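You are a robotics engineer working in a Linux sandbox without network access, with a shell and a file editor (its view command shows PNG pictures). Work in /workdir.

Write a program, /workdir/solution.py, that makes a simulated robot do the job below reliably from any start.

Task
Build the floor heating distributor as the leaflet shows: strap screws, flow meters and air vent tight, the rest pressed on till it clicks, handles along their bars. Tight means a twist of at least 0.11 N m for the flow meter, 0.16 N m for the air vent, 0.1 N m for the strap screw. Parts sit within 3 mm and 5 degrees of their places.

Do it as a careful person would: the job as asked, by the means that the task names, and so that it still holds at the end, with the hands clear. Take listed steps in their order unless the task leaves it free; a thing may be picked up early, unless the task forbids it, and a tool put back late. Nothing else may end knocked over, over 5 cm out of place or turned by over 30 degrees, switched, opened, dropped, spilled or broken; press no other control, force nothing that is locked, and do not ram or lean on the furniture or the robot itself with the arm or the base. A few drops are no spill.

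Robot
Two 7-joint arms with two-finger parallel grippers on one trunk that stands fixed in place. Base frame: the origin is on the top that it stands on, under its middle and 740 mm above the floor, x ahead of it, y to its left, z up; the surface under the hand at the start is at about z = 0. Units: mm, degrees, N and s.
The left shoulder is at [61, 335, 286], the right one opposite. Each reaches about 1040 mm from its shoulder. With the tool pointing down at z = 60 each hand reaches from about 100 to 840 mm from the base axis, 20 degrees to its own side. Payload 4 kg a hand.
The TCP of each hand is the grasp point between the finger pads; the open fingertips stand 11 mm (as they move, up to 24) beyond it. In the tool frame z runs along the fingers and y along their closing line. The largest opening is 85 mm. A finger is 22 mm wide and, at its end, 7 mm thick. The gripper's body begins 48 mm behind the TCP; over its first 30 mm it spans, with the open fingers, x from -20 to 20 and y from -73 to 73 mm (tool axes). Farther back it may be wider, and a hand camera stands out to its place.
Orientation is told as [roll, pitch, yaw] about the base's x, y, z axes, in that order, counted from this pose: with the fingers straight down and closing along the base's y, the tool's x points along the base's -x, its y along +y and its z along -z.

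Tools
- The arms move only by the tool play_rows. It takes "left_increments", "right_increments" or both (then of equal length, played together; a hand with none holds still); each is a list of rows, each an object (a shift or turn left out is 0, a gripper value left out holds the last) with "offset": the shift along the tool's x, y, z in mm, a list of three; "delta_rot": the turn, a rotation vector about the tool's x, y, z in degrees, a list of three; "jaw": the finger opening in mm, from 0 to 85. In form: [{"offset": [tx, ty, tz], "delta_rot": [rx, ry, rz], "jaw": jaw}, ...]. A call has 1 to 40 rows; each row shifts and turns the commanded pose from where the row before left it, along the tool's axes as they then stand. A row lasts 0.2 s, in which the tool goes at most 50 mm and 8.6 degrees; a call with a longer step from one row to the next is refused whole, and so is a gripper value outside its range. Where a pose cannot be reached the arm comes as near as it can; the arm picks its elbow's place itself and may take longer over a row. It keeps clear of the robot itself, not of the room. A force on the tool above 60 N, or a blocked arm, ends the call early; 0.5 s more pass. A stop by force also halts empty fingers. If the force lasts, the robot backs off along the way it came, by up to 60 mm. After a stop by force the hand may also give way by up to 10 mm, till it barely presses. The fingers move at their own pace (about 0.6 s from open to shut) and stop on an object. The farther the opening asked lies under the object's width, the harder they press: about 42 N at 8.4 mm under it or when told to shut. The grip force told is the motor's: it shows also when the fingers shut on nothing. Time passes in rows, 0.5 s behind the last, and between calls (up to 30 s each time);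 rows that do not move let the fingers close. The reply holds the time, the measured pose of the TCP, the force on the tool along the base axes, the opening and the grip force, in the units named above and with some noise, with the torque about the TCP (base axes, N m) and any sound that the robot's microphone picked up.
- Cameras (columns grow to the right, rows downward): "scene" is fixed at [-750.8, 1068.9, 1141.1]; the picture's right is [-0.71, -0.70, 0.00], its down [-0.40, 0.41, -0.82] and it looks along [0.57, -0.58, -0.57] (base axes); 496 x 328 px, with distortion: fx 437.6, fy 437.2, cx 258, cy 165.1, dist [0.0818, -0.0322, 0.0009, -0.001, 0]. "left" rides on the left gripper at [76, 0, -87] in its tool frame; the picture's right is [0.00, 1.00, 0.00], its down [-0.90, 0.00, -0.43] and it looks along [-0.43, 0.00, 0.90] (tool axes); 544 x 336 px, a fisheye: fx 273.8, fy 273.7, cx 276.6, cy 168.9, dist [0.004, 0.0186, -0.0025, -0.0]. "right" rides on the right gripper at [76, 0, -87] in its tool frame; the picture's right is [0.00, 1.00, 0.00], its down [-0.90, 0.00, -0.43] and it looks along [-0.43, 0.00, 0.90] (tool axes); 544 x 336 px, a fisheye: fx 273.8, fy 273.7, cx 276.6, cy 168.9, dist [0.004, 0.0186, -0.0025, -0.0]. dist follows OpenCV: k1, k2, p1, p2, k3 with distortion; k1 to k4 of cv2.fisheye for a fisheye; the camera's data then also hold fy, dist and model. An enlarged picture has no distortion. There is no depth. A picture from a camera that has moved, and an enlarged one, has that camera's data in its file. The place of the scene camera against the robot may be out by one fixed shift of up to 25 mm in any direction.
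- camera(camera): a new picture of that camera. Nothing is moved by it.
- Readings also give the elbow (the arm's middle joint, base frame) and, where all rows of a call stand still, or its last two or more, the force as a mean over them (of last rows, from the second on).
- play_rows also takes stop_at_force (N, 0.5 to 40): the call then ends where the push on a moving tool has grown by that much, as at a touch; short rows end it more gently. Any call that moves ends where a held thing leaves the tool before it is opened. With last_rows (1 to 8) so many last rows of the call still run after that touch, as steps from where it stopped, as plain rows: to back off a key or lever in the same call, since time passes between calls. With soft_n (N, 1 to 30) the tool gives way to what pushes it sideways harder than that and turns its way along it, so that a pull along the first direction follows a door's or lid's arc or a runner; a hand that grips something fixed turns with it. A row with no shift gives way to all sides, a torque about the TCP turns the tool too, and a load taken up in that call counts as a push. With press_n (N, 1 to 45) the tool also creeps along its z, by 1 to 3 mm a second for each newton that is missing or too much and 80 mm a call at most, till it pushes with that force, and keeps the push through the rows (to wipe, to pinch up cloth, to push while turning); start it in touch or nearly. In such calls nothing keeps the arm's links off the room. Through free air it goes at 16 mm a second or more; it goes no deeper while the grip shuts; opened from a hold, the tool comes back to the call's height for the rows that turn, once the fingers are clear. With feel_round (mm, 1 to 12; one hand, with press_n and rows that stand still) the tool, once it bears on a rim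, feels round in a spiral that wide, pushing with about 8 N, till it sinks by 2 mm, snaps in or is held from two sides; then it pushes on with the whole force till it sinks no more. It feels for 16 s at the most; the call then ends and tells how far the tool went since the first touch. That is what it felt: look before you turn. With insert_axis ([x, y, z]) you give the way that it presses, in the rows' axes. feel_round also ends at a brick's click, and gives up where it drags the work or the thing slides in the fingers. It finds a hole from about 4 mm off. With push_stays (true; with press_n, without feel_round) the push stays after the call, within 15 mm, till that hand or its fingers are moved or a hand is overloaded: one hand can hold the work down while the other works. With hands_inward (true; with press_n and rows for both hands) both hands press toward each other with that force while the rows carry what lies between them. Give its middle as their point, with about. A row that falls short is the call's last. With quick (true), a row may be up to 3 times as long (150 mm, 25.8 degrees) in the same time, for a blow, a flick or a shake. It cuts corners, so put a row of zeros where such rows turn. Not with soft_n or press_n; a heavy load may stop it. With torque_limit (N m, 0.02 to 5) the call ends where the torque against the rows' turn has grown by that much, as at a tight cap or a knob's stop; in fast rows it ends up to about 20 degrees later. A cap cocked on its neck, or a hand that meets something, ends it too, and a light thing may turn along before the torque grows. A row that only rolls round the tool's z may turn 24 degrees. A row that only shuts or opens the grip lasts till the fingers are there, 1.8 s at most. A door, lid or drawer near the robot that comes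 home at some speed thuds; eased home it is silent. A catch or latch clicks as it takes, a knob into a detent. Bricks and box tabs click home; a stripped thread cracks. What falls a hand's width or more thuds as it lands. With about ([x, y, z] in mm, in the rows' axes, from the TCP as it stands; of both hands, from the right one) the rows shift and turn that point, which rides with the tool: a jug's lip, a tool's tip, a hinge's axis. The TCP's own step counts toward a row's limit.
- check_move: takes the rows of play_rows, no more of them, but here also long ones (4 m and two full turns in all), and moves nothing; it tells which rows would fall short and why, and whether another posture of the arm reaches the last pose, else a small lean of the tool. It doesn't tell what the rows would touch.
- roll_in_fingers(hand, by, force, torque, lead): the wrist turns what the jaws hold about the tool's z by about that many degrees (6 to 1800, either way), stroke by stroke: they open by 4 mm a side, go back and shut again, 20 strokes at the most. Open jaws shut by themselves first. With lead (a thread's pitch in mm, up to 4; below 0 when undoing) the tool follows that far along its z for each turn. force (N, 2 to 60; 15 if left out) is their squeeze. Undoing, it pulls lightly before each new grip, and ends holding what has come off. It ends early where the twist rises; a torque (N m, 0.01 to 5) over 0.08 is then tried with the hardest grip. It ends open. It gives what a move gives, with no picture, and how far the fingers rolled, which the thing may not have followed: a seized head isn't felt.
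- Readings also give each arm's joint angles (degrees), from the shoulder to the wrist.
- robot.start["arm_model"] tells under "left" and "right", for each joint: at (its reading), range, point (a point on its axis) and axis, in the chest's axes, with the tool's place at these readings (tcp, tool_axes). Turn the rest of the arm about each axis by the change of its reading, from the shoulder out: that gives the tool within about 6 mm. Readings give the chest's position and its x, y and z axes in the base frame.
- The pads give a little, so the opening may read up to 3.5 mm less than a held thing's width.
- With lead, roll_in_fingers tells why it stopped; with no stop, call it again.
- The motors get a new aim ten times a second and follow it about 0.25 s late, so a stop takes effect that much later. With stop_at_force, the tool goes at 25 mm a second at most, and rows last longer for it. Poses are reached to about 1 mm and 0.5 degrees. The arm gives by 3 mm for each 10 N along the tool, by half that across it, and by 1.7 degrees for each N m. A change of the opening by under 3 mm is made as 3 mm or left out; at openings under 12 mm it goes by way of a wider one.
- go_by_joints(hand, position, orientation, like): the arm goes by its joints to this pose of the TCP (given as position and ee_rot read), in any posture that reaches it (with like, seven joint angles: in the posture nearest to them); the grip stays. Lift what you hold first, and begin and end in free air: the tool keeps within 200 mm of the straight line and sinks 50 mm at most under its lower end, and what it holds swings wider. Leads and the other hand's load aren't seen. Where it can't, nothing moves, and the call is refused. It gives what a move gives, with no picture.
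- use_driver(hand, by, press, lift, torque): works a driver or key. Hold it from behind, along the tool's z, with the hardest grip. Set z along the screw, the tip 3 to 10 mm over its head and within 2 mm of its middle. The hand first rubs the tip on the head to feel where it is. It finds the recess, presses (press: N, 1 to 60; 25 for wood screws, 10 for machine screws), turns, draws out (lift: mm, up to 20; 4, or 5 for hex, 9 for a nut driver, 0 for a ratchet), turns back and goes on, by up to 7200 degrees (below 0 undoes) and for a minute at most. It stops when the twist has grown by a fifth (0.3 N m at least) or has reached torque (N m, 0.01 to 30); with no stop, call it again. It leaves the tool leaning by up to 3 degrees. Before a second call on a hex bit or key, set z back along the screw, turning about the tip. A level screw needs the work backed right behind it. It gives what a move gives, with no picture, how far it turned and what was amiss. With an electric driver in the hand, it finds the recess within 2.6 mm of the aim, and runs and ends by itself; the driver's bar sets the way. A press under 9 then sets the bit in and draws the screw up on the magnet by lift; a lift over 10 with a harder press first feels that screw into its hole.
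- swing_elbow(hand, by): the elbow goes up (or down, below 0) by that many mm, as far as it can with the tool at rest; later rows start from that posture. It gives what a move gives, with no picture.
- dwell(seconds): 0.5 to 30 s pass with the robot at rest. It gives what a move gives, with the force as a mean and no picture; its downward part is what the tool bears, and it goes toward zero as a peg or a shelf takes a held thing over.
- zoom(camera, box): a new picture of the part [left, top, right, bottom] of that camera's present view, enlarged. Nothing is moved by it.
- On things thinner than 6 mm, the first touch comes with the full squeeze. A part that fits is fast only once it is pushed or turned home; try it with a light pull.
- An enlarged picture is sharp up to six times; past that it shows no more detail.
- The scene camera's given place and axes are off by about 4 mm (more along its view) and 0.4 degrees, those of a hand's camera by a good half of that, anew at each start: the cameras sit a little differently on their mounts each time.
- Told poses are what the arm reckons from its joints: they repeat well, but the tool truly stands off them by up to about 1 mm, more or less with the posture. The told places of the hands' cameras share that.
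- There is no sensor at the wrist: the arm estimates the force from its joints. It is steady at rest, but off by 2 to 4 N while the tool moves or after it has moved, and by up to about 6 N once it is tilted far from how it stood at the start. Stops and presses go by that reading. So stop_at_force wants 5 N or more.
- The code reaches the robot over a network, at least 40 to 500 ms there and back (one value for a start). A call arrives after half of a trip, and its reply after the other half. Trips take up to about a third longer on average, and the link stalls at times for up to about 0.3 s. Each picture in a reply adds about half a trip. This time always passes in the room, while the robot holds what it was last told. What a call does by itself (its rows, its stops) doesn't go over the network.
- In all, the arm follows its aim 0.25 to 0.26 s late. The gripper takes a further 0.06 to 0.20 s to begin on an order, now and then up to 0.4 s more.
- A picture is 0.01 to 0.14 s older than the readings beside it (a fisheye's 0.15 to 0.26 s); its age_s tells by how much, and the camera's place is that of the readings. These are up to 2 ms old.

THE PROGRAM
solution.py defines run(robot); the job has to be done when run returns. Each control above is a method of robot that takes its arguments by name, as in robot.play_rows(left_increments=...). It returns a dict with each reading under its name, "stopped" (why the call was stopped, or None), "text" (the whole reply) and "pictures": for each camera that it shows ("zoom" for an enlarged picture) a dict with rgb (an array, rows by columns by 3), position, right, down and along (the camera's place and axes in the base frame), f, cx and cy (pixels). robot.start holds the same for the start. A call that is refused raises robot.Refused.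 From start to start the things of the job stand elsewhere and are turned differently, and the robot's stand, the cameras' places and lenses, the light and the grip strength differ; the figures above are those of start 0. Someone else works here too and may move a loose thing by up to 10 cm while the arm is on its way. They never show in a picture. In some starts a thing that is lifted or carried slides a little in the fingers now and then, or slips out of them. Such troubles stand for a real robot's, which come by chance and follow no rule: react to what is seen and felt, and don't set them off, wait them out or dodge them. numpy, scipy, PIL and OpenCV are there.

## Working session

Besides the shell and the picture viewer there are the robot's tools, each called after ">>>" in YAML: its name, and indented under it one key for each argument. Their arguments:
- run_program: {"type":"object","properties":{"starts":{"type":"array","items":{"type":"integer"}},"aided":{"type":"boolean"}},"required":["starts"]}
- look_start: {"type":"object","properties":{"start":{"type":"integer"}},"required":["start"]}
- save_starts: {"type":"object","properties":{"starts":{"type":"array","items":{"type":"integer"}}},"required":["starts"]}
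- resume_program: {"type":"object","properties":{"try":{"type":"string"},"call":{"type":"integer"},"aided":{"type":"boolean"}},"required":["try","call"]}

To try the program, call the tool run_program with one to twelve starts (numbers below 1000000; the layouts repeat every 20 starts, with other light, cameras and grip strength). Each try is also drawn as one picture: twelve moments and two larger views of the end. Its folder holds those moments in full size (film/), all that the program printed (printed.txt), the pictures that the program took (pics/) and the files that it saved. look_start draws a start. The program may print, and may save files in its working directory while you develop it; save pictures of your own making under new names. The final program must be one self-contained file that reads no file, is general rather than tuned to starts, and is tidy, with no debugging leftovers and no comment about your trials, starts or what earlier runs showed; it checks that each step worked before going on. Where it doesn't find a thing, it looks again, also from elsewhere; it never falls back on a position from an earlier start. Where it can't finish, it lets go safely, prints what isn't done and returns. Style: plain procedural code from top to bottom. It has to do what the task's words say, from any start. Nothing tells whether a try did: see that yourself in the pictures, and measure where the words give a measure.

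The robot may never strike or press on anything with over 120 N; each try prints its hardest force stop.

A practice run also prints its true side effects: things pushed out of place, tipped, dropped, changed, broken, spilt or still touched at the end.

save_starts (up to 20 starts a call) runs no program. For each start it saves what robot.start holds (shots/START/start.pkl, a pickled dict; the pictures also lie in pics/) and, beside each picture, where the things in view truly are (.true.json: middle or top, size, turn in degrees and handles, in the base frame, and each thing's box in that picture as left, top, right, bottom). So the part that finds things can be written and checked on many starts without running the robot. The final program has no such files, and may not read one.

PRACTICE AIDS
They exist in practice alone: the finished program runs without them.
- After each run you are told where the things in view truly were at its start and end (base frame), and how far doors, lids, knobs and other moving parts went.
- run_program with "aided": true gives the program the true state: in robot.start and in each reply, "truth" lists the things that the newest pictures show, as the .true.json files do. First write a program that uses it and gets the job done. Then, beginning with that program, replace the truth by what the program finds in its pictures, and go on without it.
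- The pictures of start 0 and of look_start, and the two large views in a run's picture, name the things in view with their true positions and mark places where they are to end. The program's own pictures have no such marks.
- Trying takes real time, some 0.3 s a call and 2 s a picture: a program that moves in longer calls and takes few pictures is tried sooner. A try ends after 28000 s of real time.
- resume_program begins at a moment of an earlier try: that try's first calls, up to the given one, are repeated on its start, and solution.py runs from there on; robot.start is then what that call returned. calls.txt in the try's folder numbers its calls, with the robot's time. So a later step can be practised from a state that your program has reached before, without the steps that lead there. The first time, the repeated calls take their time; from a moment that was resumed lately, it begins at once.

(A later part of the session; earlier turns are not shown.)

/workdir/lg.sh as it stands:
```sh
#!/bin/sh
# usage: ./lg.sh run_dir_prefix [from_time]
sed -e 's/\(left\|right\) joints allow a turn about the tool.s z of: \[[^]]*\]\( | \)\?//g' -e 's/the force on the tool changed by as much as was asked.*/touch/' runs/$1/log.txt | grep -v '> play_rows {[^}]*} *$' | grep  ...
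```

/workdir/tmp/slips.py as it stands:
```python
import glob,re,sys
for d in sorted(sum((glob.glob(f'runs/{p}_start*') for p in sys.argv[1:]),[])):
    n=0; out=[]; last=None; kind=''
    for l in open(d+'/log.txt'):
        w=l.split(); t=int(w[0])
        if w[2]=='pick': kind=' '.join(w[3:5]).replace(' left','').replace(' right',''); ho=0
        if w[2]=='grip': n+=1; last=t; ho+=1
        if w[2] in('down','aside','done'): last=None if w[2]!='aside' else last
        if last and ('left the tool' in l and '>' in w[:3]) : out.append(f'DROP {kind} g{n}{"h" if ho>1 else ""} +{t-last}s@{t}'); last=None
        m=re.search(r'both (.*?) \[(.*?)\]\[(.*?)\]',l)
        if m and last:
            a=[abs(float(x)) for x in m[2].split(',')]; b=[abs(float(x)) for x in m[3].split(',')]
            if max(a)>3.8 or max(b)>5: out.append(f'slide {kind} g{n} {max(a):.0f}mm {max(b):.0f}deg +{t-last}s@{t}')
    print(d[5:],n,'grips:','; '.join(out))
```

>>> run_program:
  starts: [6,7,11,12,13,14,15,16,17,18]
  aided: true

```text
start 6: the program ran to its end; ended at 3244 s after 1393 calls; force stops 0; side effects: none; picture: runs/039_start6/film.png
truly, at the start (base frame, mm): flow bar middle [211.0, 453.0, 36.0], turned 1.0 degrees; return bar middle [346.0, -75.0, 42.0], turned 0.0 degrees; bracket strap middle [489.0, 223.0, 8.0], turned 0.0 degrees; bracket strap middle [430.0, 47.0, 8.0], turned 161.0 degrees; flow meter middle [437.0, 695.0, 10.0], turned 53.0 degrees; flow meter middle [136.0, 266.0, 10.0], turned 16.0 degrees; flow meter middle [468.0, 472.0, 10.0], turned -33.0 degrees; lock ring middle [293.0, 639.0, 8.0], turned 100.0 degrees; lock ring middle [213.0, 398.0, 8.0], turned 2.0 degrees; lock ring middle [538.0, 530.0, 8.0], turned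 -87.0 degrees; valve actuator middle [431.0, -151.0, 20.0], turned -168.0 degrees; valve actuator middle [263.0, -169.0, 20.0], turned -138.0 degrees; valve actuator middle [204.0, 19.0, 20.0], turned -98.0 degrees; red valve handle middle [175.0, 706.0, 11.0], turned -2.0 degrees; blue valve handle middle [367.0, -251.0, 11.0], turned -5.0 degrees; strap screw middle [277.0, 579.0, 4.0], turned -35.0 degrees
truly, at the end (base frame, mm): flow bar middle [372.0, 169.0, 56.0], turned -90.0 degrees; return bar middle [269.0, 170.0, 56.0], turned -90.0 degrees; bracket strap middle [320.0, 68.0, 72.0], turned 90.0 degrees; bracket strap middle [319.0, 252.0, 72.0], turned -90.0 degrees; flow meter middle [372.0, 110.0, 107.0], turned 151.0 degrees; flow meter middle [372.0, 210.0, 107.0], turned -42.0 degrees; flow meter middle [372.0, 160.0, 107.0], turned 169.0 degrees; lock ring middle [372.0, 110.0, 96.0], turned -30.0 degrees; lock ring middle [372.0, 210.0, 96.0], turned -56.0 degrees; lock ring middle [372.0, 160.0, 96.0], turned -179.0 degrees; valve actuator middle [269.0, 111.0, 102.0], turned -150.0 degrees; valve actuator middle [269.0, 161.0, 102.0], turned 150.0 degrees; valve actuator middle [269.0, 211.0, 102.0], turned 101.0 degrees; red valve handle middle [372.0, 302.0, 95.0], turned -90.0 degrees; blue valve handle middle [268.0, 303.0, 95.0], turned 90.0 degrees; strap screw middle [320.0, 252.0, 74.0], turned 120.0 degrees
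the distributor is built

start 7: the program ran to its end; ended at 3282 s after 1385 calls; force stops 0; side effects: none; picture: runs/039_start7/film.png
truly, at the start (base frame, mm): flow bar middle [346.0, 95.0, 42.0], turned 0.0 degrees; return bar middle [459.0, -413.0, 36.0], turned -170.0 degrees; bracket strap middle [455.0, -59.0, 8.0], turned 177.0 degrees; bracket strap middle [429.0, -269.0, 8.0], turned -33.0 degrees; flow meter middle [404.0, 414.0, 10.0], turned 96.0 degrees; flow meter middle [135.0, -91.0, 10.0], turned -62.0 degrees; flow meter middle [298.0, 273.0, 10.0], turned 74.0 degrees; lock ring middle [210.0, 23.0, 8.0], turned -127.0 degrees; lock ring middle [126.0, -20.0, 8.0], turned -31.0 degrees; lock ring middle [548.0, 124.0, 8.0], turned 14.0 degrees; valve actuator middle [152.0, -233.0, 20.0], turned 62.0 degrees; valve actuator middle [216.0, -541.0, 20.0], turned -123.0 degrees; valve actuator middle [325.0, -531.0, 20.0], turned 102.0 degrees; red valve handle middle [277.0, 196.0, 11.0], turned 34.0 degrees; blue valve handle middle [479.0, -552.0, 11.0], turned -160.0 degrees; strap screw middle [153.0, 43.0, 4.0], turned 106.0 degrees
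truly, at the end (base frame, mm): flow bar middle [372.0, -131.0, 56.0], turned -90.0 degrees; return bar middle [269.0, -131.0, 56.0], turned -90.0 degrees; bracket strap middle [319.0, -47.0, 72.0], turned -90.0 degrees; bracket strap middle [320.0, -232.0, 72.0], turned -90.0 degrees; flow meter middle [372.0, -190.0, 107.0], turned 93.0 degrees; flow meter middle [372.0, -90.0, 107.0], turned 145.0 degrees; flow meter middle [372.0, -140.0, 107.0], turned 19.0 degrees; lock ring middle [372.0, -90.0, 96.0], turned -177.0 degrees; lock ring middle [372.0, -140.0, 96.0], turned -63.0 degrees; lock ring middle [372.0, -190.0, 96.0], turned 26.0 degrees; valve actuator middle [269.0, -90.0, 102.0], turned 135.0 degrees; valve actuator middle [269.0, -190.0, 102.0], turned 16.0 degrees; valve actuator middle [269.0, -140.0, 102.0], turned -150.0 degrees; red valve handle middle [372.0, 2.0, 95.0], turned 91.0 degrees; blue valve handle middle [269.0, 2.0, 95.0], turned -90.0 degrees; strap screw middle [320.0, -232.0, 74.0], turned 69.0 degrees
the screw has slipped; trying again
the screw is not where it was; trying again
the right hand was stopped (right hand): the held thing left the tool; the commanded pose is now the measured one; trying again
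the distributor is built

start 11: the program ran to its end; ended at 3499 s after 1562 calls; force stops 0; side effects: none; picture: runs/039_start11/film.png
truly, at the start (base frame, mm): flow bar middle [346.0, 95.0, 42.0], turned 0.0 degrees; return bar middle [346.0, -375.0, 42.0], turned 0.0 degrees; bracket strap middle [488.0, -55.0, 8.0], turned -4.0 degrees; bracket strap middle [486.0, -253.0, 8.0], turned -7.0 degrees; flow meter middle [292.0, 207.0, 10.0], turned -19.0 degrees; flow meter middle [320.0, 320.0, 10.0], turned -113.0 degrees; flow meter middle [540.0, 319.0, 10.0], turned -150.0 degrees; lock ring middle [375.0, 227.0, 8.0], turned -121.0 degrees; lock ring middle [357.0, 153.0, 8.0], turned -161.0 degrees; lock ring middle [602.0, 116.0, 8.0], turned -42.0 degrees; valve actuator middle [267.0, -472.0, 20.0], turned -32.0 degrees; valve actuator middle [349.0, -445.0, 20.0], turned 165.0 degrees; valve actuator middle [525.0, -457.0, 20.0], turned 144.0 degrees; red valve handle middle [182.0, 351.0, 11.0], turned -36.0 degrees; blue valve handle middle [108.0, -454.0, 11.0], turned -88.0 degrees; strap screw middle [146.0, -40.0, 4.0], turned -159.0 degrees
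truly, at the end (base frame, mm): flow bar middle [372.0, -131.0, 56.0], turned -90.0 degrees; return bar middle [268.0, -132.0, 56.0], turned -90.0 degrees; bracket strap middle [320.0, -48.0, 72.0], turned -90.0 degrees; bracket strap middle [320.0, -232.0, 72.0], turned -90.0 degrees; flow meter middle [372.0, -90.0, 107.0], turned 115.0 degrees; flow meter middle [372.0, -140.0, 107.0], turned -56.0 degrees; flow meter middle [372.0, -190.0, 107.0], turned -56.0 degrees; lock ring middle [372.0, -190.0, 96.0], turned 177.0 degrees; lock ring middle [372.0, -90.0, 96.0], turned -178.0 degrees; lock ring middle [372.0, -140.0, 96.0], turned -56.0 degrees; valve actuator middle [268.0, -141.0, 102.0], turned 30.0 degrees; valve actuator middle [268.0, -91.0, 102.0], turned -154.0 degrees; valve actuator middle [268.0, -191.0, 102.0], turned -155.0 degrees; red valve handle middle [372.0, 2.0, 95.0], turned 90.0 degrees; blue valve handle middle [268.0, 1.0, 95.0], turned 90.0 degrees; strap screw middle [320.0, -232.0, 74.0], turned -50.0 degrees
the right hand was stopped (right hand): the held thing left the tool; the commanded pose is now the measured one; trying again
solution.py:1795: UserWarning: Gimbal lock detected. Setting third angle to zero since it is not possible to uniquely determine all angles.
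  travel(giver, tool, giver_posture)
the flow meter has slipped; trying again
the red handle has slipped; trying again
the distributor is built

start 12: the program ran to its end; ended at 3492 s after 1328 calls; force stops 0; side effects: none; picture: runs/039_start12/film.png
truly, at the start (base frame, mm): flow bar middle [346.0, 95.0, 42.0], turned 0.0 degrees; return bar middle [346.0, -375.0, 42.0], turned 0.0 degrees; bracket strap middle [456.0, -40.0, 8.0], turned -154.0 degrees; bracket strap middle [461.0, -257.0, 8.0], turned 19.0 degrees; flow meter middle [164.0, -124.0, 10.0], turned 144.0 degrees; flow meter middle [586.0, 186.0, 10.0], turned 17.0 degrees; flow meter middle [255.0, 327.0, 10.0], turned -93.0 degrees; lock ring middle [127.0, -46.0, 8.0], turned -170.0 degrees; lock ring middle [341.0, 268.0, 8.0], turned 22.0 degrees; lock ring middle [517.0, 238.0, 8.0], turned -115.0 degrees; valve actuator middle [21.0, -444.0, 20.0], turned -177.0 degrees; valve actuator middle [263.0, -451.0, 20.0], turned -19.0 degrees; valve actuator middle [158.0, -552.0, 20.0], turned -22.0 degrees; red valve handle middle [71.0, 145.0, 11.0], turned -84.0 degrees; blue valve handle middle [121.0, -449.0, 11.0], turned 131.0 degrees; strap screw middle [598.0, 139.0, 4.0], turned -16.0 degrees
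truly, at the end (base frame, mm): flow bar middle [372.0, -131.0, 56.0], turned -90.0 degrees; return bar middle [269.0, -131.0, 56.0], turned -90.0 degrees; bracket strap middle [320.0, -48.0, 72.0], turned -90.0 degrees; bracket strap middle [321.0, -232.0, 72.0], turned 90.0 degrees; flow meter middle [372.0, -90.0, 107.0], turned 152.0 degrees; flow meter middle [372.0, -140.0, 107.0], turned 108.0 degrees; flow meter middle [372.0, -190.0, 107.0], turned -147.0 degrees; lock ring middle [372.0, -90.0, 96.0], turned -176.0 degrees; lock ring middle [372.0, -190.0, 96.0], turned -39.0 degrees; lock ring middle [372.0, -140.0, 96.0], turned -178.0 degrees; valve actuator middle [269.0, -140.0, 102.0], turned -38.0 degrees; valve actuator middle [269.0, -90.0, 102.0], turned -104.0 degrees; valve actuator middle [269.0, -190.0, 102.0], turned -165.0 degrees; red valve handle middle [372.0, 2.0, 95.0], turned -90.0 degrees; blue valve handle middle [269.0, 2.0, 95.0], turned -90.0 degrees; strap screw middle [320.0, -48.0, 74.0], turned 85.0 degrees
the screw has slipped; trying again
the distributor is built

start 13: the program ran to its end; ended at 3424 s after 1302 calls; force stops 0; side effects: none; picture: runs/039_start13/film.png
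truly, at the start (base frame, mm): flow bar middle [346.0, 195.0, 42.0], turned 0.0 degrees; return bar middle [380.0, -329.0, 36.0], turned 173.0 degrees; bracket strap middle [190.0, 89.0, 8.0], turned 151.0 degrees; bracket strap middle [474.0, -143.0, 8.0], turned 9.0 degrees; flow meter middle [477.0, 259.0, 10.0], turned 115.0 degrees; flow meter middle [209.0, 381.0, 10.0], turned -156.0 degrees; flow meter middle [484.0, 122.0, 10.0], turned 116.0 degrees; lock ring middle [103.0, 440.0, 8.0], turned -43.0 degrees; lock ring middle [447.0, 12.0, 8.0], turned -45.0 degrees; lock ring middle [294.0, 462.0, 8.0], turned 139.0 degrees; valve actuator middle [161.0, -115.0, 20.0], turned -45.0 degrees; valve actuator middle [481.0, -415.0, 20.0], turned 157.0 degrees; valve actuator middle [159.0, -218.0, 20.0], turned -154.0 degrees; red valve handle middle [157.0, 292.0, 11.0], turned 60.0 degrees; blue valve handle middle [225.0, -420.0, 11.0], turned -98.0 degrees; strap screw middle [554.0, 300.0, 4.0], turned 175.0 degrees
truly, at the end (base frame, mm): flow bar middle [372.0, -32.0, 56.0], turned -90.0 degrees; return bar middle [269.0, -31.0, 56.0], turned -90.0 degrees; bracket strap middle [319.0, 52.0, 72.0], turned 90.0 degrees; bracket strap middle [321.0, -133.0, 72.0], turned -90.0 degrees; flow meter middle [372.0, -41.0, 107.0], turned -27.0 degrees; flow meter middle [372.0, -91.0, 107.0], turned -41.0 degrees; flow meter middle [372.0, 9.0, 107.0], turned -19.0 degrees; lock ring middle [372.0, -91.0, 96.0], turned 140.0 degrees; lock ring middle [372.0, 9.0, 96.0], turned -91.0 degrees; lock ring middle [372.0, -41.0, 96.0], turned 28.0 degrees; valve actuator middle [269.0, 10.0, 102.0], turned -99.0 degrees; valve actuator middle [269.0,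 -90.0, 102.0], turned -151.0 degrees; valve actuator middle [269.0, -40.0, 102.0], turned -64.0 degrees; red valve handle middle [371.0, 101.0, 95.0], turned -90.0 degrees; blue valve handle middle [269.0, 102.0, 95.0], turned -90.0 degrees; strap screw middle [320.0, -132.0, 74.0], turned 84.0 degrees
the left hand was stopped (left hand): the held thing left the tool; the commanded pose is now the measured one; trying again
the distributor is built

start 14: the program ran to its end; ended at 3403 s after 1308 calls; force stops 0; side effects: none; picture: runs/039_start14/film.png
truly, at the start (base frame, mm): flow bar middle [346.0, 95.0, 42.0], turned 0.0 degrees; return bar middle [346.0, -375.0, 42.0], turned 0.0 degrees; bracket strap middle [480.0, -48.0, 8.0], turned 165.0 degrees; bracket strap middle [461.0, -246.0, 8.0], turned -15.0 degrees; flow meter middle [54.0, 140.0, 10.0], turned 111.0 degrees; flow meter middle [533.0, 196.0, 10.0], turned 50.0 degrees; flow meter middle [321.0, 386.0, 10.0], turned -88.0 degrees; lock ring middle [447.0, 398.0, 8.0], turned 28.0 degrees; lock ring middle [199.0, 206.0, 8.0], turned 99.0 degrees; lock ring middle [437.0, 162.0, 8.0], turned -146.0 degrees; valve actuator middle [389.0, -448.0, 20.0], turned -1.0 degrees; valve actuator middle [90.0, -512.0, 20.0], turned -125.0 degrees; valve actuator middle [201.0, -279.0, 20.0], turned 63.0 degrees; red valve handle middle [317.0, 241.0, 11.0], turned 97.0 degrees; blue valve handle middle [221.0, -496.0, 11.0], turned -153.0 degrees; strap screw middle [142.0, 289.0, 4.0], turned 4.0 degrees
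truly, at the end (base frame, mm): flow bar middle [372.0, -131.0, 56.0], turned -90.0 degrees; return bar middle [268.0, -131.0, 56.0], turned -90.0 degrees; bracket strap middle [319.0, -48.0, 72.0], turned 90.0 degrees; bracket strap middle [319.0, -232.0, 72.0], turned -90.0 degrees; flow meter middle [372.0, -140.0, 107.0], turned 17.0 degrees; flow meter middle [372.0, -90.0, 107.0], turned 151.0 degrees; flow meter middle [372.0, -190.0, 107.0], turned -51.0 degrees; lock ring middle [372.0, -190.0, 96.0], turned -65.0 degrees; lock ring middle [372.0, -140.0, 96.0], turned 92.0 degrees; lock ring middle [372.0, -90.0, 96.0], turned 178.0 degrees; valve actuator middle [268.0, -140.0, 102.0], turned 154.0 degrees; valve actuator middle [268.0, -190.0, 102.0], turned -158.0 degrees; valve actuator middle [268.0, -90.0, 102.0], turned 135.0 degrees; red valve handle middle [372.0, 2.0, 95.0], turned 90.0 degrees; blue valve handle middle [267.0, 2.0, 95.0], turned -90.0 degrees; strap screw middle [320.0, -232.0, 74.0], turned 67.0 degrees
the actuator is not where it was; trying again
the distributor is built

start 15: the program ran to its end; ended at 3208 s after 1403 calls; force stops 0; side effects: none; picture: runs/039_start15/film.png
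truly, at the start (base frame, mm): flow bar middle [346.0, 395.0, 42.0], turned 0.0 degrees; return bar middle [346.0, -75.0, 42.0], turned 0.0 degrees; bracket strap middle [548.0, 460.0, 8.0], turned -84.0 degrees; bracket strap middle [368.0, -29.0, 8.0], turned 93.0 degrees; flow meter middle [504.0, 562.0, 10.0], turned 65.0 degrees; flow meter middle [535.0, 404.0, 10.0], turned -6.0 degrees; flow meter middle [350.0, 515.0, 10.0], turned 127.0 degrees; lock ring middle [540.0, 620.0, 8.0], turned 175.0 degrees; lock ring middle [196.0, 225.0, 8.0], turned 130.0 degrees; lock ring middle [454.0, 670.0, 8.0], turned -112.0 degrees; valve actuator middle [391.0, -210.0, 20.0], turned -40.0 degrees; valve actuator middle [99.0, -148.0, 20.0], turned -39.0 degrees; valve actuator middle [131.0, 131.0, 20.0], turned -130.0 degrees; red valve handle middle [274.0, 672.0, 11.0], turned 1.0 degrees; blue valve handle middle [258.0, -198.0, 11.0], turned 56.0 degrees; strap screw middle [281.0, 503.0, 4.0], turned -148.0 degrees
truly, at the end (base frame, mm): flow bar middle [372.0, 170.0, 56.0], turned -90.0 degrees; return bar middle [269.0, 170.0, 56.0], turned -90.0 degrees; bracket strap middle [320.0, 68.0, 72.0], turned -90.0 degrees; bracket strap middle [321.0, 253.0, 72.0], turned -90.0 degrees; flow meter middle [372.0, 111.0, 107.0], turned -14.0 degrees; flow meter middle [372.0, 211.0, 107.0], turned 126.0 degrees; flow meter middle [372.0, 161.0, 107.0], turned -56.0 degrees; lock ring middle [372.0, 161.0, 96.0], turned 72.0 degrees; lock ring middle [372.0, 211.0, 96.0], turned -178.0 degrees; lock ring middle [372.0, 111.0, 96.0], turned 127.0 degrees; valve actuator middle [269.0, 111.0, 102.0], turned 36.0 degrees; valve actuator middle [269.0, 161.0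, 102.0], turned 159.0 degrees; valve actuator middle [269.0, 211.0, 102.0], turned -119.0 degrees; red valve handle middle [373.0, 303.0, 95.0], turned -90.0 degrees; blue valve handle middle [269.0, 303.0, 95.0], turned 90.0 degrees; strap screw middle [320.0, 68.0, 74.0], turned 102.0 degrees
there is no room to take the strap; trying again
the strap lies otherwise than thought; trying again
there is no room to take the strap; trying again
there is no room to take the strap; trying again
there is no room to take the strap; trying again
the strap lies otherwise than thought; trying again
there is no room to take the strap; trying again
there is no room to take the strap; trying again
there is no room to take the strap; trying again
there is no room to take the strap; trying again
the distributor is built

start 16: the program ran to its end; ended at 3305 s after 1318 calls; force stops 0; side effects: none; picture: runs/039_start16/film.png
truly, at the start (base frame, mm): flow bar middle [346.0, 295.0, 42.0], turned 0.0 degrees; return bar middle [346.0, -175.0, 42.0], turned 0.0 degrees; bracket strap middle [481.0, 184.0, 8.0], turned -8.0 degrees; bracket strap middle [455.0, -19.0, 8.0], turned 3.0 degrees; flow meter middle [203.0, 421.0, 10.0], turned -13.0 degrees; flow meter middle [344.0, 485.0, 10.0], turned 94.0 degrees; flow meter middle [155.0, 271.0, 10.0], turned -72.0 degrees; lock ring middle [360.0, 640.0, 8.0], turned 81.0 degrees; lock ring middle [427.0, 243.0, 8.0], turned 168.0 degrees; lock ring middle [358.0, 259.0, 8.0], turned 157.0 degrees; valve actuator middle [278.0, -420.0, 20.0], turned -11.0 degrees; valve actuator middle [516.0, -258.0, 20.0], turned -124.0 degrees; valve actuator middle [287.0, -258.0, 20.0], turned -81.0 degrees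; red valve handle middle [51.0, 232.0, 11.0], turned -143.0 degrees; blue valve handle middle [414.0, -251.0, 11.0], turned -56.0 degrees; strap screw middle [673.0, 340.0, 4.0], turned -94.0 degrees
truly, at the end (base frame, mm): flow bar middle [372.0, 68.0, 56.0], turned -90.0 degrees; return bar middle [268.0, 69.0, 56.0], turned -90.0 degrees; bracket strap middle [319.0, 153.0, 72.0], turned 90.0 degrees; bracket strap middle [319.0, -32.0, 72.0], turned 90.0 degrees; flow meter middle [372.0, 59.0, 107.0], turned -116.0 degrees; flow meter middle [372.0, 9.0, 107.0], turned 168.0 degrees; flow meter middle [372.0, 109.0, 107.0], turned 76.0 degrees; lock ring middle [372.0, 9.0, 96.0], turned -44.0 degrees; lock ring middle [372.0, 109.0, 96.0], turned 121.0 degrees; lock ring middle [372.0, 59.0, 96.0], turned 169.0 degrees; valve actuator middle [268.0, 60.0, 102.0], turned -150.0 degrees; valve actuator middle [268.0, 110.0, 102.0], turned 150.0 degrees; red valve handle middle [372.0, 201.0, 95.0], turned -90.0 degrees; blue valve handle middle [268.0, 202.0, 95.0], turned 90.0 degrees; strap screw middle [320.0, 152.0, 74.0], turned 120.0 degrees; strap screw middle [320.0, -32.0, 74.0], turned 76.0 degrees
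the cap has moved; trying again
the cap is not where it was; trying again
the red handle lies otherwise than thought; trying again
the distributor is built

start 17: the program ran to its end; ended at 3495 s after 1577 calls; force stops 0; side effects: none; picture: runs/039_start17/film.png
truly, at the start (base frame, mm): flow bar middle [346.0, 295.0, 42.0], turned 0.0 degrees; return bar middle [346.0, -175.0, 42.0], turned 0.0 degrees; bracket strap middle [641.0, 401.0, 8.0], turned 144.0 degrees; bracket strap middle [457.0, 45.0, 8.0], turned 154.0 degrees; flow meter middle [137.0, 146.0, 10.0], turned 132.0 degrees; flow meter middle [254.0, 372.0, 10.0], turned 11.0 degrees; flow meter middle [254.0, 610.0, 10.0], turned 114.0 degrees; lock ring middle [527.0, 455.0, 8.0], turned -56.0 degrees; lock ring middle [414.0, 539.0, 8.0], turned 99.0 degrees; lock ring middle [231.0, 513.0, 8.0], turned 97.0 degrees; valve actuator middle [438.0, -325.0, 20.0], turned -134.0 degrees; valve actuator middle [316.0, -305.0, 20.0], turned 21.0 degrees; valve actuator middle [119.0, -141.0, 20.0], turned -176.0 degrees; red valve handle middle [292.0, 472.0, 11.0], turned -55.0 degrees; blue valve handle middle [178.0, -247.0, 11.0], turned 132.0 degrees; strap screw middle [482.0, 208.0, 4.0], turned 99.0 degrees
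truly, at the end (base frame, mm): flow bar middle [372.0, 68.0, 56.0], turned -90.0 degrees; return bar middle [268.0, 69.0, 56.0], turned -90.0 degrees; bracket strap middle [320.0, 153.0, 72.0], turned 90.0 degrees; bracket strap middle [319.0, -32.0, 72.0], turned -90.0 degrees; flow meter middle [372.0, 109.0, 107.0], turned -102.0 degrees; flow meter middle [372.0, 59.0, 107.0], turned 123.0 degrees; flow meter middle [372.0, 9.0, 107.0], turned 139.0 degrees; lock ring middle [372.0, 109.0, 96.0], turned -154.0 degrees; lock ring middle [372.0, 9.0, 96.0], turned -13.0 degrees; lock ring middle [372.0, 59.0, 96.0], turned -28.0 degrees; valve actuator middle [268.0, 10.0, 102.0], turned -150.0 degrees; valve actuator middle [268.0, 110.0, 102.0], turned -25.0 degrees; red valve handle middle [372.0, 201.0, 95.0], turned -91.0 degrees; blue valve handle middle [268.0, 202.0, 95.0], turned 90.0 degrees; strap screw middle [320.0, -32.0, 74.0], turned 81.0 degrees; strap screw middle [320.0, 152.0, 74.0], turned 10.0 degrees
the screw has moved; trying again
the screw is not where it was; trying again
the screw has moved; trying again
the distributor is built

start 18: the program ran to its end; ended at 3027 s after 1281 calls; force stops 1, the hardest at 60 N; side effects: none; picture: runs/039_start18/film.png
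truly, at the start (base frame, mm): flow bar middle [346.0, 195.0, 42.0], turned 0.0 degrees; return bar middle [346.0, -275.0, 42.0], turned 0.0 degrees; bracket strap middle [468.0, -109.0, 8.0], turned 156.0 degrees; bracket strap middle [187.0, -133.0, 8.0], turned 6.0 degrees; flow meter middle [145.0, 70.0, 10.0], turned -82.0 degrees; flow meter middle [596.0, 252.0, 10.0], turned 160.0 degrees; flow meter middle [244.0, 244.0, 10.0], turned -38.0 degrees; lock ring middle [386.0, 294.0, 8.0], turned 164.0 degrees; lock ring middle [435.0, 466.0, 8.0], turned 21.0 degrees; lock ring middle [224.0, 348.0, 8.0], turned -85.0 degrees; valve actuator middle [292.0, -523.0, 20.0], turned 25.0 degrees; valve actuator middle [219.0, -454.0, 20.0], turned -78.0 degrees; valve actuator middle [492.0, -364.0, 20.0], turned 159.0 degrees; red valve handle middle [179.0, 482.0, 11.0], turned 19.0 degrees; blue valve handle middle [375.0, -433.0, 11.0], turned -97.0 degrees; strap screw middle [134.0, 408.0, 4.0], turned -84.0 degrees
truly, at the end (base frame, mm): flow bar middle [372.0, -31.0, 56.0], turned -90.0 degrees; return bar middle [268.0, -32.0, 56.0], turned -90.0 degrees; bracket strap middle [320.0, 52.0, 72.0], turned 90.0 degrees; bracket strap middle [321.0, -132.0, 72.0], turned 90.0 degrees; flow meter middle [372.0, 10.0, 107.0], turned -144.0 degrees; flow meter middle [372.0, -90.0, 107.0], turned -43.0 degrees; flow meter middle [372.0, -40.0, 107.0], turned 72.0 degrees; lock ring middle [372.0, 10.0, 96.0], turned 89.0 degrees; lock ring middle [372.0, -90.0, 96.0], turned -65.0 degrees; lock ring middle [372.0, -40.0, 96.0], turned -80.0 degrees; valve actuator middle [268.0, -91.0, 102.0], turned 23.0 degrees; valve actuator middle [268.0, -41.0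, 102.0], turned -155.0 degrees; valve actuator middle [268.0, 9.0, 102.0], turned -150.0 degrees; red valve handle middle [372.0, 102.0, 95.0], turned -90.0 degrees; blue valve handle middle [268.0, 101.0, 95.0], turned 90.0 degrees; strap screw middle [320.0, 52.0, 74.0], turned 130.0 degrees
the distributor is built
```

```bash
cd /workdir; cp -r src old/src_039; grep -n "stopped\|Stopped" runs/039_start18/log.txt | grep -v "touch\|torque asked\|too hard" | cut -c1-300; grep -h "end" runs/039_start*/log.txt | grep cpu; python tmp/slips.py 039 | cut -c1-250
```

```text
242:2127 #798     > play_rows {} stopped in row 2 (left hand): the held thing left the tool
275:2255 #875     > play_rows {} stopped in row 2 (left hand): the held thing left the tool
351:2633 #1093     > play_rows {'press_n': 45} heard: snap | stops so far: 1, the hardest at 60 N | stopped in row 4 (right hand): the force on the tool passed its limit at 60 N (the readings are from after the stop)
3499 #1562 end cpu 98
3492 #1327 end cpu 88
3424 #1298 end cpu 97
3403 #1304 end cpu 85
3208 #1403 end cpu 97
3305 #1318 end cpu 90
3495 #1569 end cpu 97
3027 #1273 end cpu 83
3244 #1392 end cpu 91
3282 #1382 end cpu 94
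039_start11 34 grips: DROP screw g7 +8s@1115; DROP flow meter g10 +2s@1798; DROP red handle g32 +2s@3345
039_start12 33 grips: slide screw g7 2mm 11deg +17s@1132
039_start13 32 grips: DROP actuator g20 +7s@2549
039_start14 31 grips: 
039_start15 31 grips: 
039_start16 30 grips: 
039_start17 30 grips: slide screw g5 1mm 6deg +21s@648
039_start18 30 grips: 
039_start6 34 grips: 
039_start7 34 grips: DROP screw g7 +2s@1005; DROP air vent g27 +5s@2756
```

View /workdir/runs/039_start18/film.png

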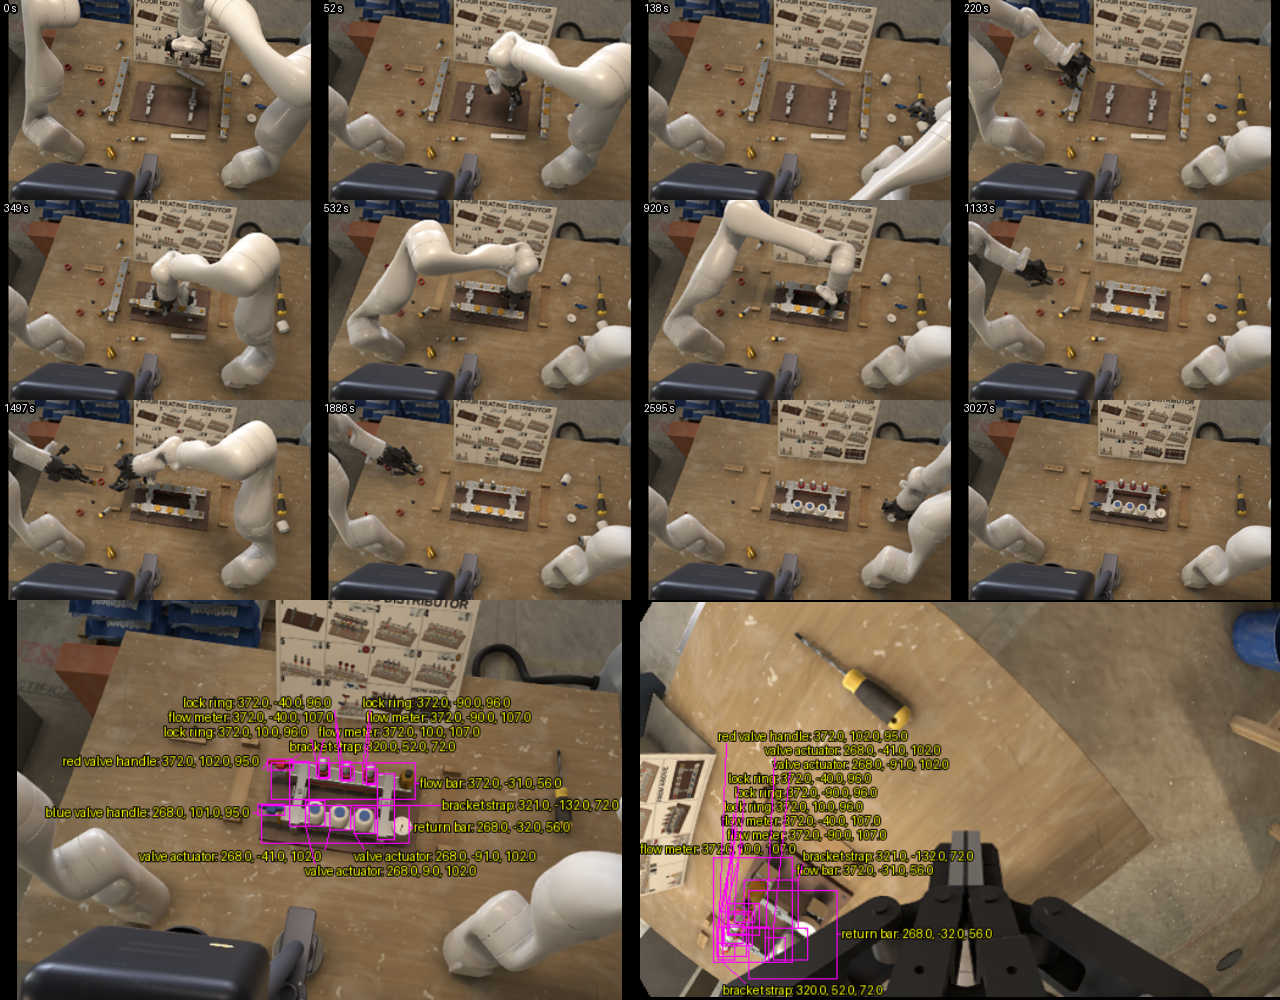

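```bash
cd /workdir; W=220 ./lg.sh 039_start18 2595 2660; for s in 6 7 11 12 13 14 15 16 17 18; do echo "== $s"; grep -E "down screw|peck|floor|top screw|  roll " runs/039_start$s/log.txt | awk '$1<1700' | cut -d' ' -f3- | sed 's/^ *//; s/force 0 snapped False//; s/, /,/g' | tr '\n' ';' | cut -c1-900; echo; done
```

```text
2599 #1071   grip right 39.8 of 40
2602 #1074   hold thermometer moved 0.4 edges 0.76 w 39.8 [-0.4, -0.3, 0.5][-0.0, -0.2, -0.0] 
2609 #1079   hold thermometer moved 0.4 edges 0.61 w 39.8 [0.1, -0.2, 0.4][-0.0, -0.1, -0.0] 
2609 #1080   host return bar [-1.3, 0.2] 0.37
2613 #1082   down thermometer [0.7, -0.6, 3.6]
2619 #1083     > play_rows {'press_n': 7, 'feel_round': 4} the right tool went since the first touch: [0.6, -0.6, -0.9] | stopped in row 4 (right hand): it sank and bears again, or is held from two sides
2620 #1084   felt thermometer [1.1, -0.6, 2.0]
2625 #1087   pushed thermometer [2.3, -0.1, -2.7]
2633 #1093     > play_rows {'press_n': 45} heard: snap | stops so far: 1, the hardest at 60 N | stopped in row 4 (right hand): the force on the tool passed its limit at 60 N (the readings are from after the stop)
2634 #1094     > play_rows {} stops so far: 1, the hardest at 60 N
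2635 #1095   top thermometer -0.5 force 45 snapped True
2635 #1095 done thermometer
2637 #1096     > play_rows {} stops so far: 1, the hardest at 60 N
2639 #1097     > go_by_joints {'hand': 'right', 'position': [267.45251596631954, -167.6818004872853, 208.38917780870528], 'orientation': [-0.1394534355087256, 0.12845923257371555, -136.11519135575895]} stops so far: 1, t
2642 #1098     > go_by_joints {'hand': 'right', 'position': [66.87316720940224, 118.90204163608954, 148.42485132315886], 'orientation': [0.0, 15.499063160863754, -90.87719071836291]} stops so far: 1, the hardest at 60 N
2643 #1099     > play_rows {} stops so far: 1, the hardest at 60 N
2643 #1100   measure air vent [67.4, 169.6, 16.0] 0.79 0.58 
2643 #1100 pick air vent right [67.0, 170.0, 16.0] cost 0.1 tilt 0 True 0
2644 #1101     > play_rows {} stops so far: 1, the hardest at 60 N
2648 #1102     > go_by_joints {'hand': 'right', 'position': [61.070334683489804, 163.96432069037647, 72.22284317016602], 'orientation': [0.0, 0.0, -138.61411403993714]} stops so far: 1, the hardest at 60 N
2648 #1103     > play_rows {} stops so far: 1, the hardest at 60 N
2648 #1104   measure air vent [67.5, 169.4, 16.0] 0.8 0.58 
2650 #1105     > play_rows {} stops so far: 1, the hardest at 60 N
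2653 #1106     > play_rows {'stop_at_force': 8} stops so far: 1, the hardest at 60 N
2655 #1107     > play_rows {} stops so far: 1, the hardest at 60 N
2655 #1107   grip right 31.6 of 32
2657 #1108     > play_rows {} stops so far: 1, the hardest at 60 N
2658 #1110   hold air vent moved 1.0 edges 0.77 w 31.6 [0.0, -0.5, 0.8][-0.0, 1.0, -0.0] 
2658 #1110 handover air vent [329.0, 292.0, 132.0]
2659 #1111     > play_rows {} stops so far: 1, the hardest at 60 N
== 6
down screw [0.9,0.6,0.9];floor -0.8;roll 0.2 [0.9,0.1,-0.8] 0.1 17.6;roll -0.6 [1.7,0.8,-0.6] 0.1 17.6;roll -0.2 [1.2,0.3,-0.6] 0.3 17.3;roll 0.1 [1.1,0.0,-0.4] 0.4 16.0;roll -0.5 [1.0,-0.6,-0.3] 0.1 16.0;top screw -0.4 ;down screw [-0.4,0.6,4.8];peck 0 -141 [-1.0,-0.7,2.9];peck 1 -141 [-1.0,-0.5,0.5];floor -1.0;roll -0.5 [-1.1,-0.9,-0.4] 0.8 17.3;roll 0.3 [-1.2,-1.0,-0.4] 0.1 16.4;roll 0.3 [-1.4,-1.0,-0.5] 0.4 16.0;roll 0.0 [-1.3,-1.5,-0.4] 0.3 17.3;roll 1.2 [-0.3,1.5,4.9] 0.8 0.0;top screw -0.3 ;floor -1.3;roll -0.2 [-0.3,0.2,0.0] 0.4 16.0;roll -0.1 [-1.1,-1.1,0.0] 0.2 16.0;roll 0.0 [-0.2,0.2,-0.2] 0.2 17.3;top screw -0.4 ;roll 0.4 [-0.5,-1.0,-1.2] 0.5 22.3;

== 7
down screw [1.0,0.5,0.9];floor -0.3;roll -0.2 [-0.1,1.3,-0.8] 0.1 17.3;roll -0.2 [-0.3,1.7,-0.9] 0.1 16.3;roll 0.2 [-0.7,2.0,-0.7] 0.1 16.8;roll 0.1 [0.3,2.1,-0.1] 0.1 16.0;roll -0.1 [-0.6,0.9,-0.4] 0.2 16.0;top screw -0.0 ;down screw [0.3,0.1,5.7];peck 0 -168 [-1.2,-0.8,0.9];floor -0.6;roll 0.3 [-2.0,-0.3,-0.4] 0.1 16.3;roll 0.6 [-1.8,-0.8,-0.4] 0.1 16.3;roll -0.4 [-1.9,-0.6,-0.4] 0.0 17.6;roll -0.5 [-1.8,-0.7,-0.4] 0.3 17.3;roll 0.0 [-1.6,0.3,-0.2] 0.1 16.0;top screw -0.0 ;roll -0.4 [-1.5,-0.5,-3.9] 0.4 22.4;roll -0.6 [-1.1,-0.5,-1.5] 0.7 22.4;roll 0.0 [-1.3,0.0,-0.4] 0.1 22.4;

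== 11
down screw [1.0,0.2,2.3];floor -0.0;roll 0.1 [0.9,0.6,-0.7] 0.0 17.1;roll 0.0 [1.2,0.2,-0.8] 0.0 17.1;roll 0.3 [1.0,0.2,-0.7] 0.3 16.0;roll -0.2 [1.4,0.5,-0.4] 0.1 16.0;roll -0.4 [1.4,0.2,-0.5] 0.2 16.3;roll 0.1 [1.6,-0.4,2.9] 0.3 0.0;top screw 0.2 ;floor -0.5;roll 0.0 [1.4,0.3,0.1] 0.8 16.3;roll -0.2 [1.1,0.2,0.0] 0.2 16.7;top screw 0.4 ;down screw [0.9,0.3,-0.2];floor -0.1;roll -0.2 [1.3,-0.9,-0.9] 0.0 16.3;roll -0.7 [0.7,-1.2,-0.8] 0.0 16.3;roll 0.2 [1.2,-0.8,-0.8] 0.1 17.1;

== 12
down screw [1.2,0.3,0.7];floor -1.4;roll -0.5 [1.2,-0.5,-0.8] 0.1 17.3;roll -1.0 [0.7,-0.2,-0.7] 0.1 16.3;roll -0.6 [0.8,0.1,-0.3] 0.1 17.3;roll -0.7 [0.8,0.3,-0.5] 0.2 16.0;top screw -0.9 ;down screw [0.2,-0.0,2.1];floor -0.6;roll -0.1 [-0.5,-0.9,3.2] 0.6 16.3;roll -0.5 [-1.0,-1.0,-0.6] 0.4 17.3;roll 0.1 [-0.8,-1.2,-0.4] 0.1 16.3;roll -0.2 [-0.4,-0.8,-0.6] 0.1 16.6;roll 0.4 [-0.8,-1.1,0.7] 0.6 16.0;roll 0.6 [-0.8,-0.8,0.3] 0.1 16.0;top screw -0.1 ;

== 13
down screw [0.2,1.2,1.4];floor -0.6;roll 0.4 [0.4,0.9,-0.4] 0.0 16.5;roll -0.4 [0.4,1.0,-0.6] 0.0 16.5;roll 0.4 [0.4,1.2,-0.3] 0.5 17.1;roll -0.3 [0.6,1.0,0.0] 0.2 16.5;roll -0.1 [0.5,0.9,0.0] 0.2 16.8;top screw -0.0 ;down screw [-0.3,0.6,1.7];floor -0.7;roll -0.4 [0.4,-0.4,-0.3] 0.1 17.1;roll 0.2 [-0.0,-0.1,-0.3] 0.0 16.5;roll -0.3 [-0.3,0.1,-0.2] 0.1 17.1;roll 0.1 [0.4,0.2,-0.0] 0.3 17.1;roll -0.2 [0.1,0.2,-0.0] 0.2 16.0;top screw 0.2 ;roll 0.2 [1.4,-0.2,-2.0] 0.4 22.4;

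== 14
down screw [0.8,1.0,1.3];floor -0.4;roll -0.2 [0.3,1.4,-0.5] 0.1 16.4;roll -0.5 [0.4,1.2,-0.6] 0.1 17.2;roll 0.0 [0.4,1.3,-0.7] 0.0 16.8;roll 0.4 [0.5,1.3,-0.5] 0.5 17.2;roll 0.6 [0.4,0.2,0.3] 0.4 15.9;top screw 0.3 ;down screw [0.7,-0.3,1.7];floor -0.3;roll 0.2 [0.9,1.1,-0.7] 0.1 17.2;roll 0.4 [0.8,0.6,-0.7] 0.0 17.2;roll -0.5 [1.4,1.0,-0.6] 0.4 17.2;roll -0.4 [0.8,1.2,-0.6] 0.5 15.9;roll 0.8 [0.4,0.1,3.6] 0.2 15.9;top screw 0.2 ;roll 0.0 [0.4,0.1,-2.2] 0.8 22.4;

== 15
down screw [1.3,-0.2,0.4];floor -0.6;roll -0.2 [0.4,-1.1,-0.4] 0.0 16.4;roll 0.0 [0.6,0.3,-0.5] 0.0 16.4;roll 0.6 [0.6,0.4,-0.6] 0.4 16.8;roll -0.3 [0.2,-0.2,-0.3] 0.5 16.0;roll -0.3 [0.1,-0.2,-0.4] 0.2 16.0;top screw -0.2 ;down screw [-0.8,-0.3,1.2];floor -0.7;roll -0.3 [-1.4,-0.8,-0.6] 0.0 17.2;roll 0.8 [-1.5,-0.6,-0.5] 0.1 16.4;roll -0.4 [-1.6,-0.3,-0.1] 0.8 17.2;roll -0.3 [-1.8,-0.6,-0.6] 0.4 16.0;roll -0.2 [-0.6,0.7,-0.5] 0.2 16.0;top screw -0.2 ;

== 16
down screw [1.0,0.6,2.4];floor -0.3;roll -0.3 [0.3,1.2,-0.8] 0.0 17.2;roll 0.3 [-0.4,1.0,-0.9] 0.0 16.3;roll 0.1 [-0.3,1.3,-0.7] 0.0 17.2;roll -1.0 [0.4,1.4,-0.9] 0.2 16.1;roll 0.3 [0.3,1.1,-0.1] 0.1 16.1;top screw -0.0 ;down screw [0.3,0.2,6.5];peck 0 -6 [1.2,-0.2,1.4];floor -0.6;roll 0.0 [1.1,0.5,-0.9] 0.0 17.2;roll 0.3 [0.9,0.3,-0.8] 0.0 16.3;roll 0.3 [1.9,0.3,-0.2] 0.6 16.1;roll -0.1 [0.3,1.1,-0.1] 0.3 16.1;top screw -0.0 ;roll 0.0 [-0.4,0.1,-2.8] 0.6 22.3;roll -0.1 [-0.0,0.5,-1.4] 0.3 22.3;roll 0.1 [0.1,0.5,-0.2] 0.2 22.3;

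== 17
down screw [-0.7,0.9,0.6];floor -0.5;roll 0.7 [-0.1,1.5,-0.2] 0.0 16.4;roll -0.6 [-0.1,1.4,-0.5] 0.0 16.4;roll -0.4 [-0.6,0.7,-0.5] 0.1 17.2;roll 0.1 [-0.6,1.5,-0.4] 0.3 16.0;roll -0.2 [0.3,0.6,-0.3] 0.2 16.0;top screw 0.2 ;down screw [0.1,0.1,5.2];peck 0 -5 [1.2,0.1,0.6];floor -0.5;roll 0.8 [2.0,-0.4,-0.5] 0.3 17.2;roll -0.6 [1.6,-0.5,-0.6] 0.9 16.4;

== 18
down screw [-0.0,-0.2,3.5];peck 0 -179 [-0.1,-0.5,2.1];floor 0.1;roll 0.3 [0.3,-0.5,-0.8] 0.1 17.2;roll -0.1 [-0.2,-0.3,-0.9] 0.0 16.4;roll 0.1 [-0.5,-0.1,-0.7] 0.1 16.0;roll 0.0 [-0.3,-0.4,-0.7] 0.2 17.2;roll 0.0 [-0.2,-0.5,-0.2] 0.1 16.4;roll 0.1 [0.6,-0.3,-0.2] 0.4 16.0;roll 0.2 [-0.6,-0.4,-0.2] 0.3 16.0;top screw 0.6 ;down screw [1.4,-0.3,0.8];floor -0.5;roll 0.2 [1.5,-0.5,-0.5] 0.0 16.4;roll 0.6 [1.7,-0.7,-0.7] 0.0 16.4;roll 0.1 [1.6,-0.5,-0.7] 0.0 17.2;roll -0.1 [1.8,-0.8,-0.3] 0.4 16.0;roll 0.9 [1.6,0.5,0.2] 0.3 16.0;top screw -0.0 ;roll -0.2 [1.2,-0.8,-2.2] 0.2 22.2;roll -0.8 [0.8,-0.4,-1.5] 0.8 22.2;roll 0.3 [0.4,-0.5,-1.0] 0.1 22.2;
```

```bash
cd /workdir; ls pics tmp | head -120 | tr '\n' ' '; ls runs | head -40 | tr '\n' ' '
```

```text
pics:  tmp: a.png b.png col.pkl col.py cr2.py d0.txt d1.txt d2a.txt d2b.txt d_a.txt d_b.txt dbg.py det1.py det2.py det3.py det_0.pkl det_1.pkl det_10.pkl det_11.pkl det_12.pkl det_13.pkl det_14.pkl det_15.pkl det_16.pkl det_17.pkl det_18.pkl det_19.pkl det_2.pkl det_3.pkl det_4.pkl det_5.pkl det_6.pkl det_7.pkl det_8.pkl det_9.pkl e.py e1.py e10.py e11.py e12.py e13.py e2.py e3.py e30.py e31.py e4.py e5.py e6.py e7.py e8.py e9.py fing0.py hold1.py hold2.py k1.py m.png m0.txt m1.py m1.txt m2.png md.py mock.py mockA.txt mockB.txt mock_0.txt mock_13.txt mock_4.txt mock_6.txt mock_dbg.py mount_0.pkl mount_1.pkl mount_10.pkl mount_11.pkl mount_12.pkl mount_13.pkl mount_14.pkl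 mount_15.pkl mount_16.pkl mount_17.pkl mount_18.pkl mount_19.pkl mount_2.pkl mount_3.pkl mount_4.pkl mount_5.pkl mount_6.pkl mount_7.pkl mount_8.pkl mount_9.pkl mv.pkl mv.py o.jpg o.png p1.py p2.py p3.py p4.py p_a.txt p_b.txt plan1.py rA.txt rB.txt rests.py sc.py scenes.png slips.py st.py sv.py tail.py tb.py v1.py v2.py v3.py vis.py x1.py 002_start1 003_start0 004_start0 005_start0 006_start0 007_start0 008_start0 009_start0 010_start0 011_start0 012_start0 013_start0 014_start0 015_start0 016_start0 017_start0 018_start0 019_start0 020_start0 021_start0 022_start0 023_start0 024_start0 025_start0 026_start0 027_start0 028_start0 029_start0 030_start0 031_start0 031_start1 032_start106 032_start127 032_start148 032_start169 032_start190 032_start22 032_start43 032_start64 032_start85 
```

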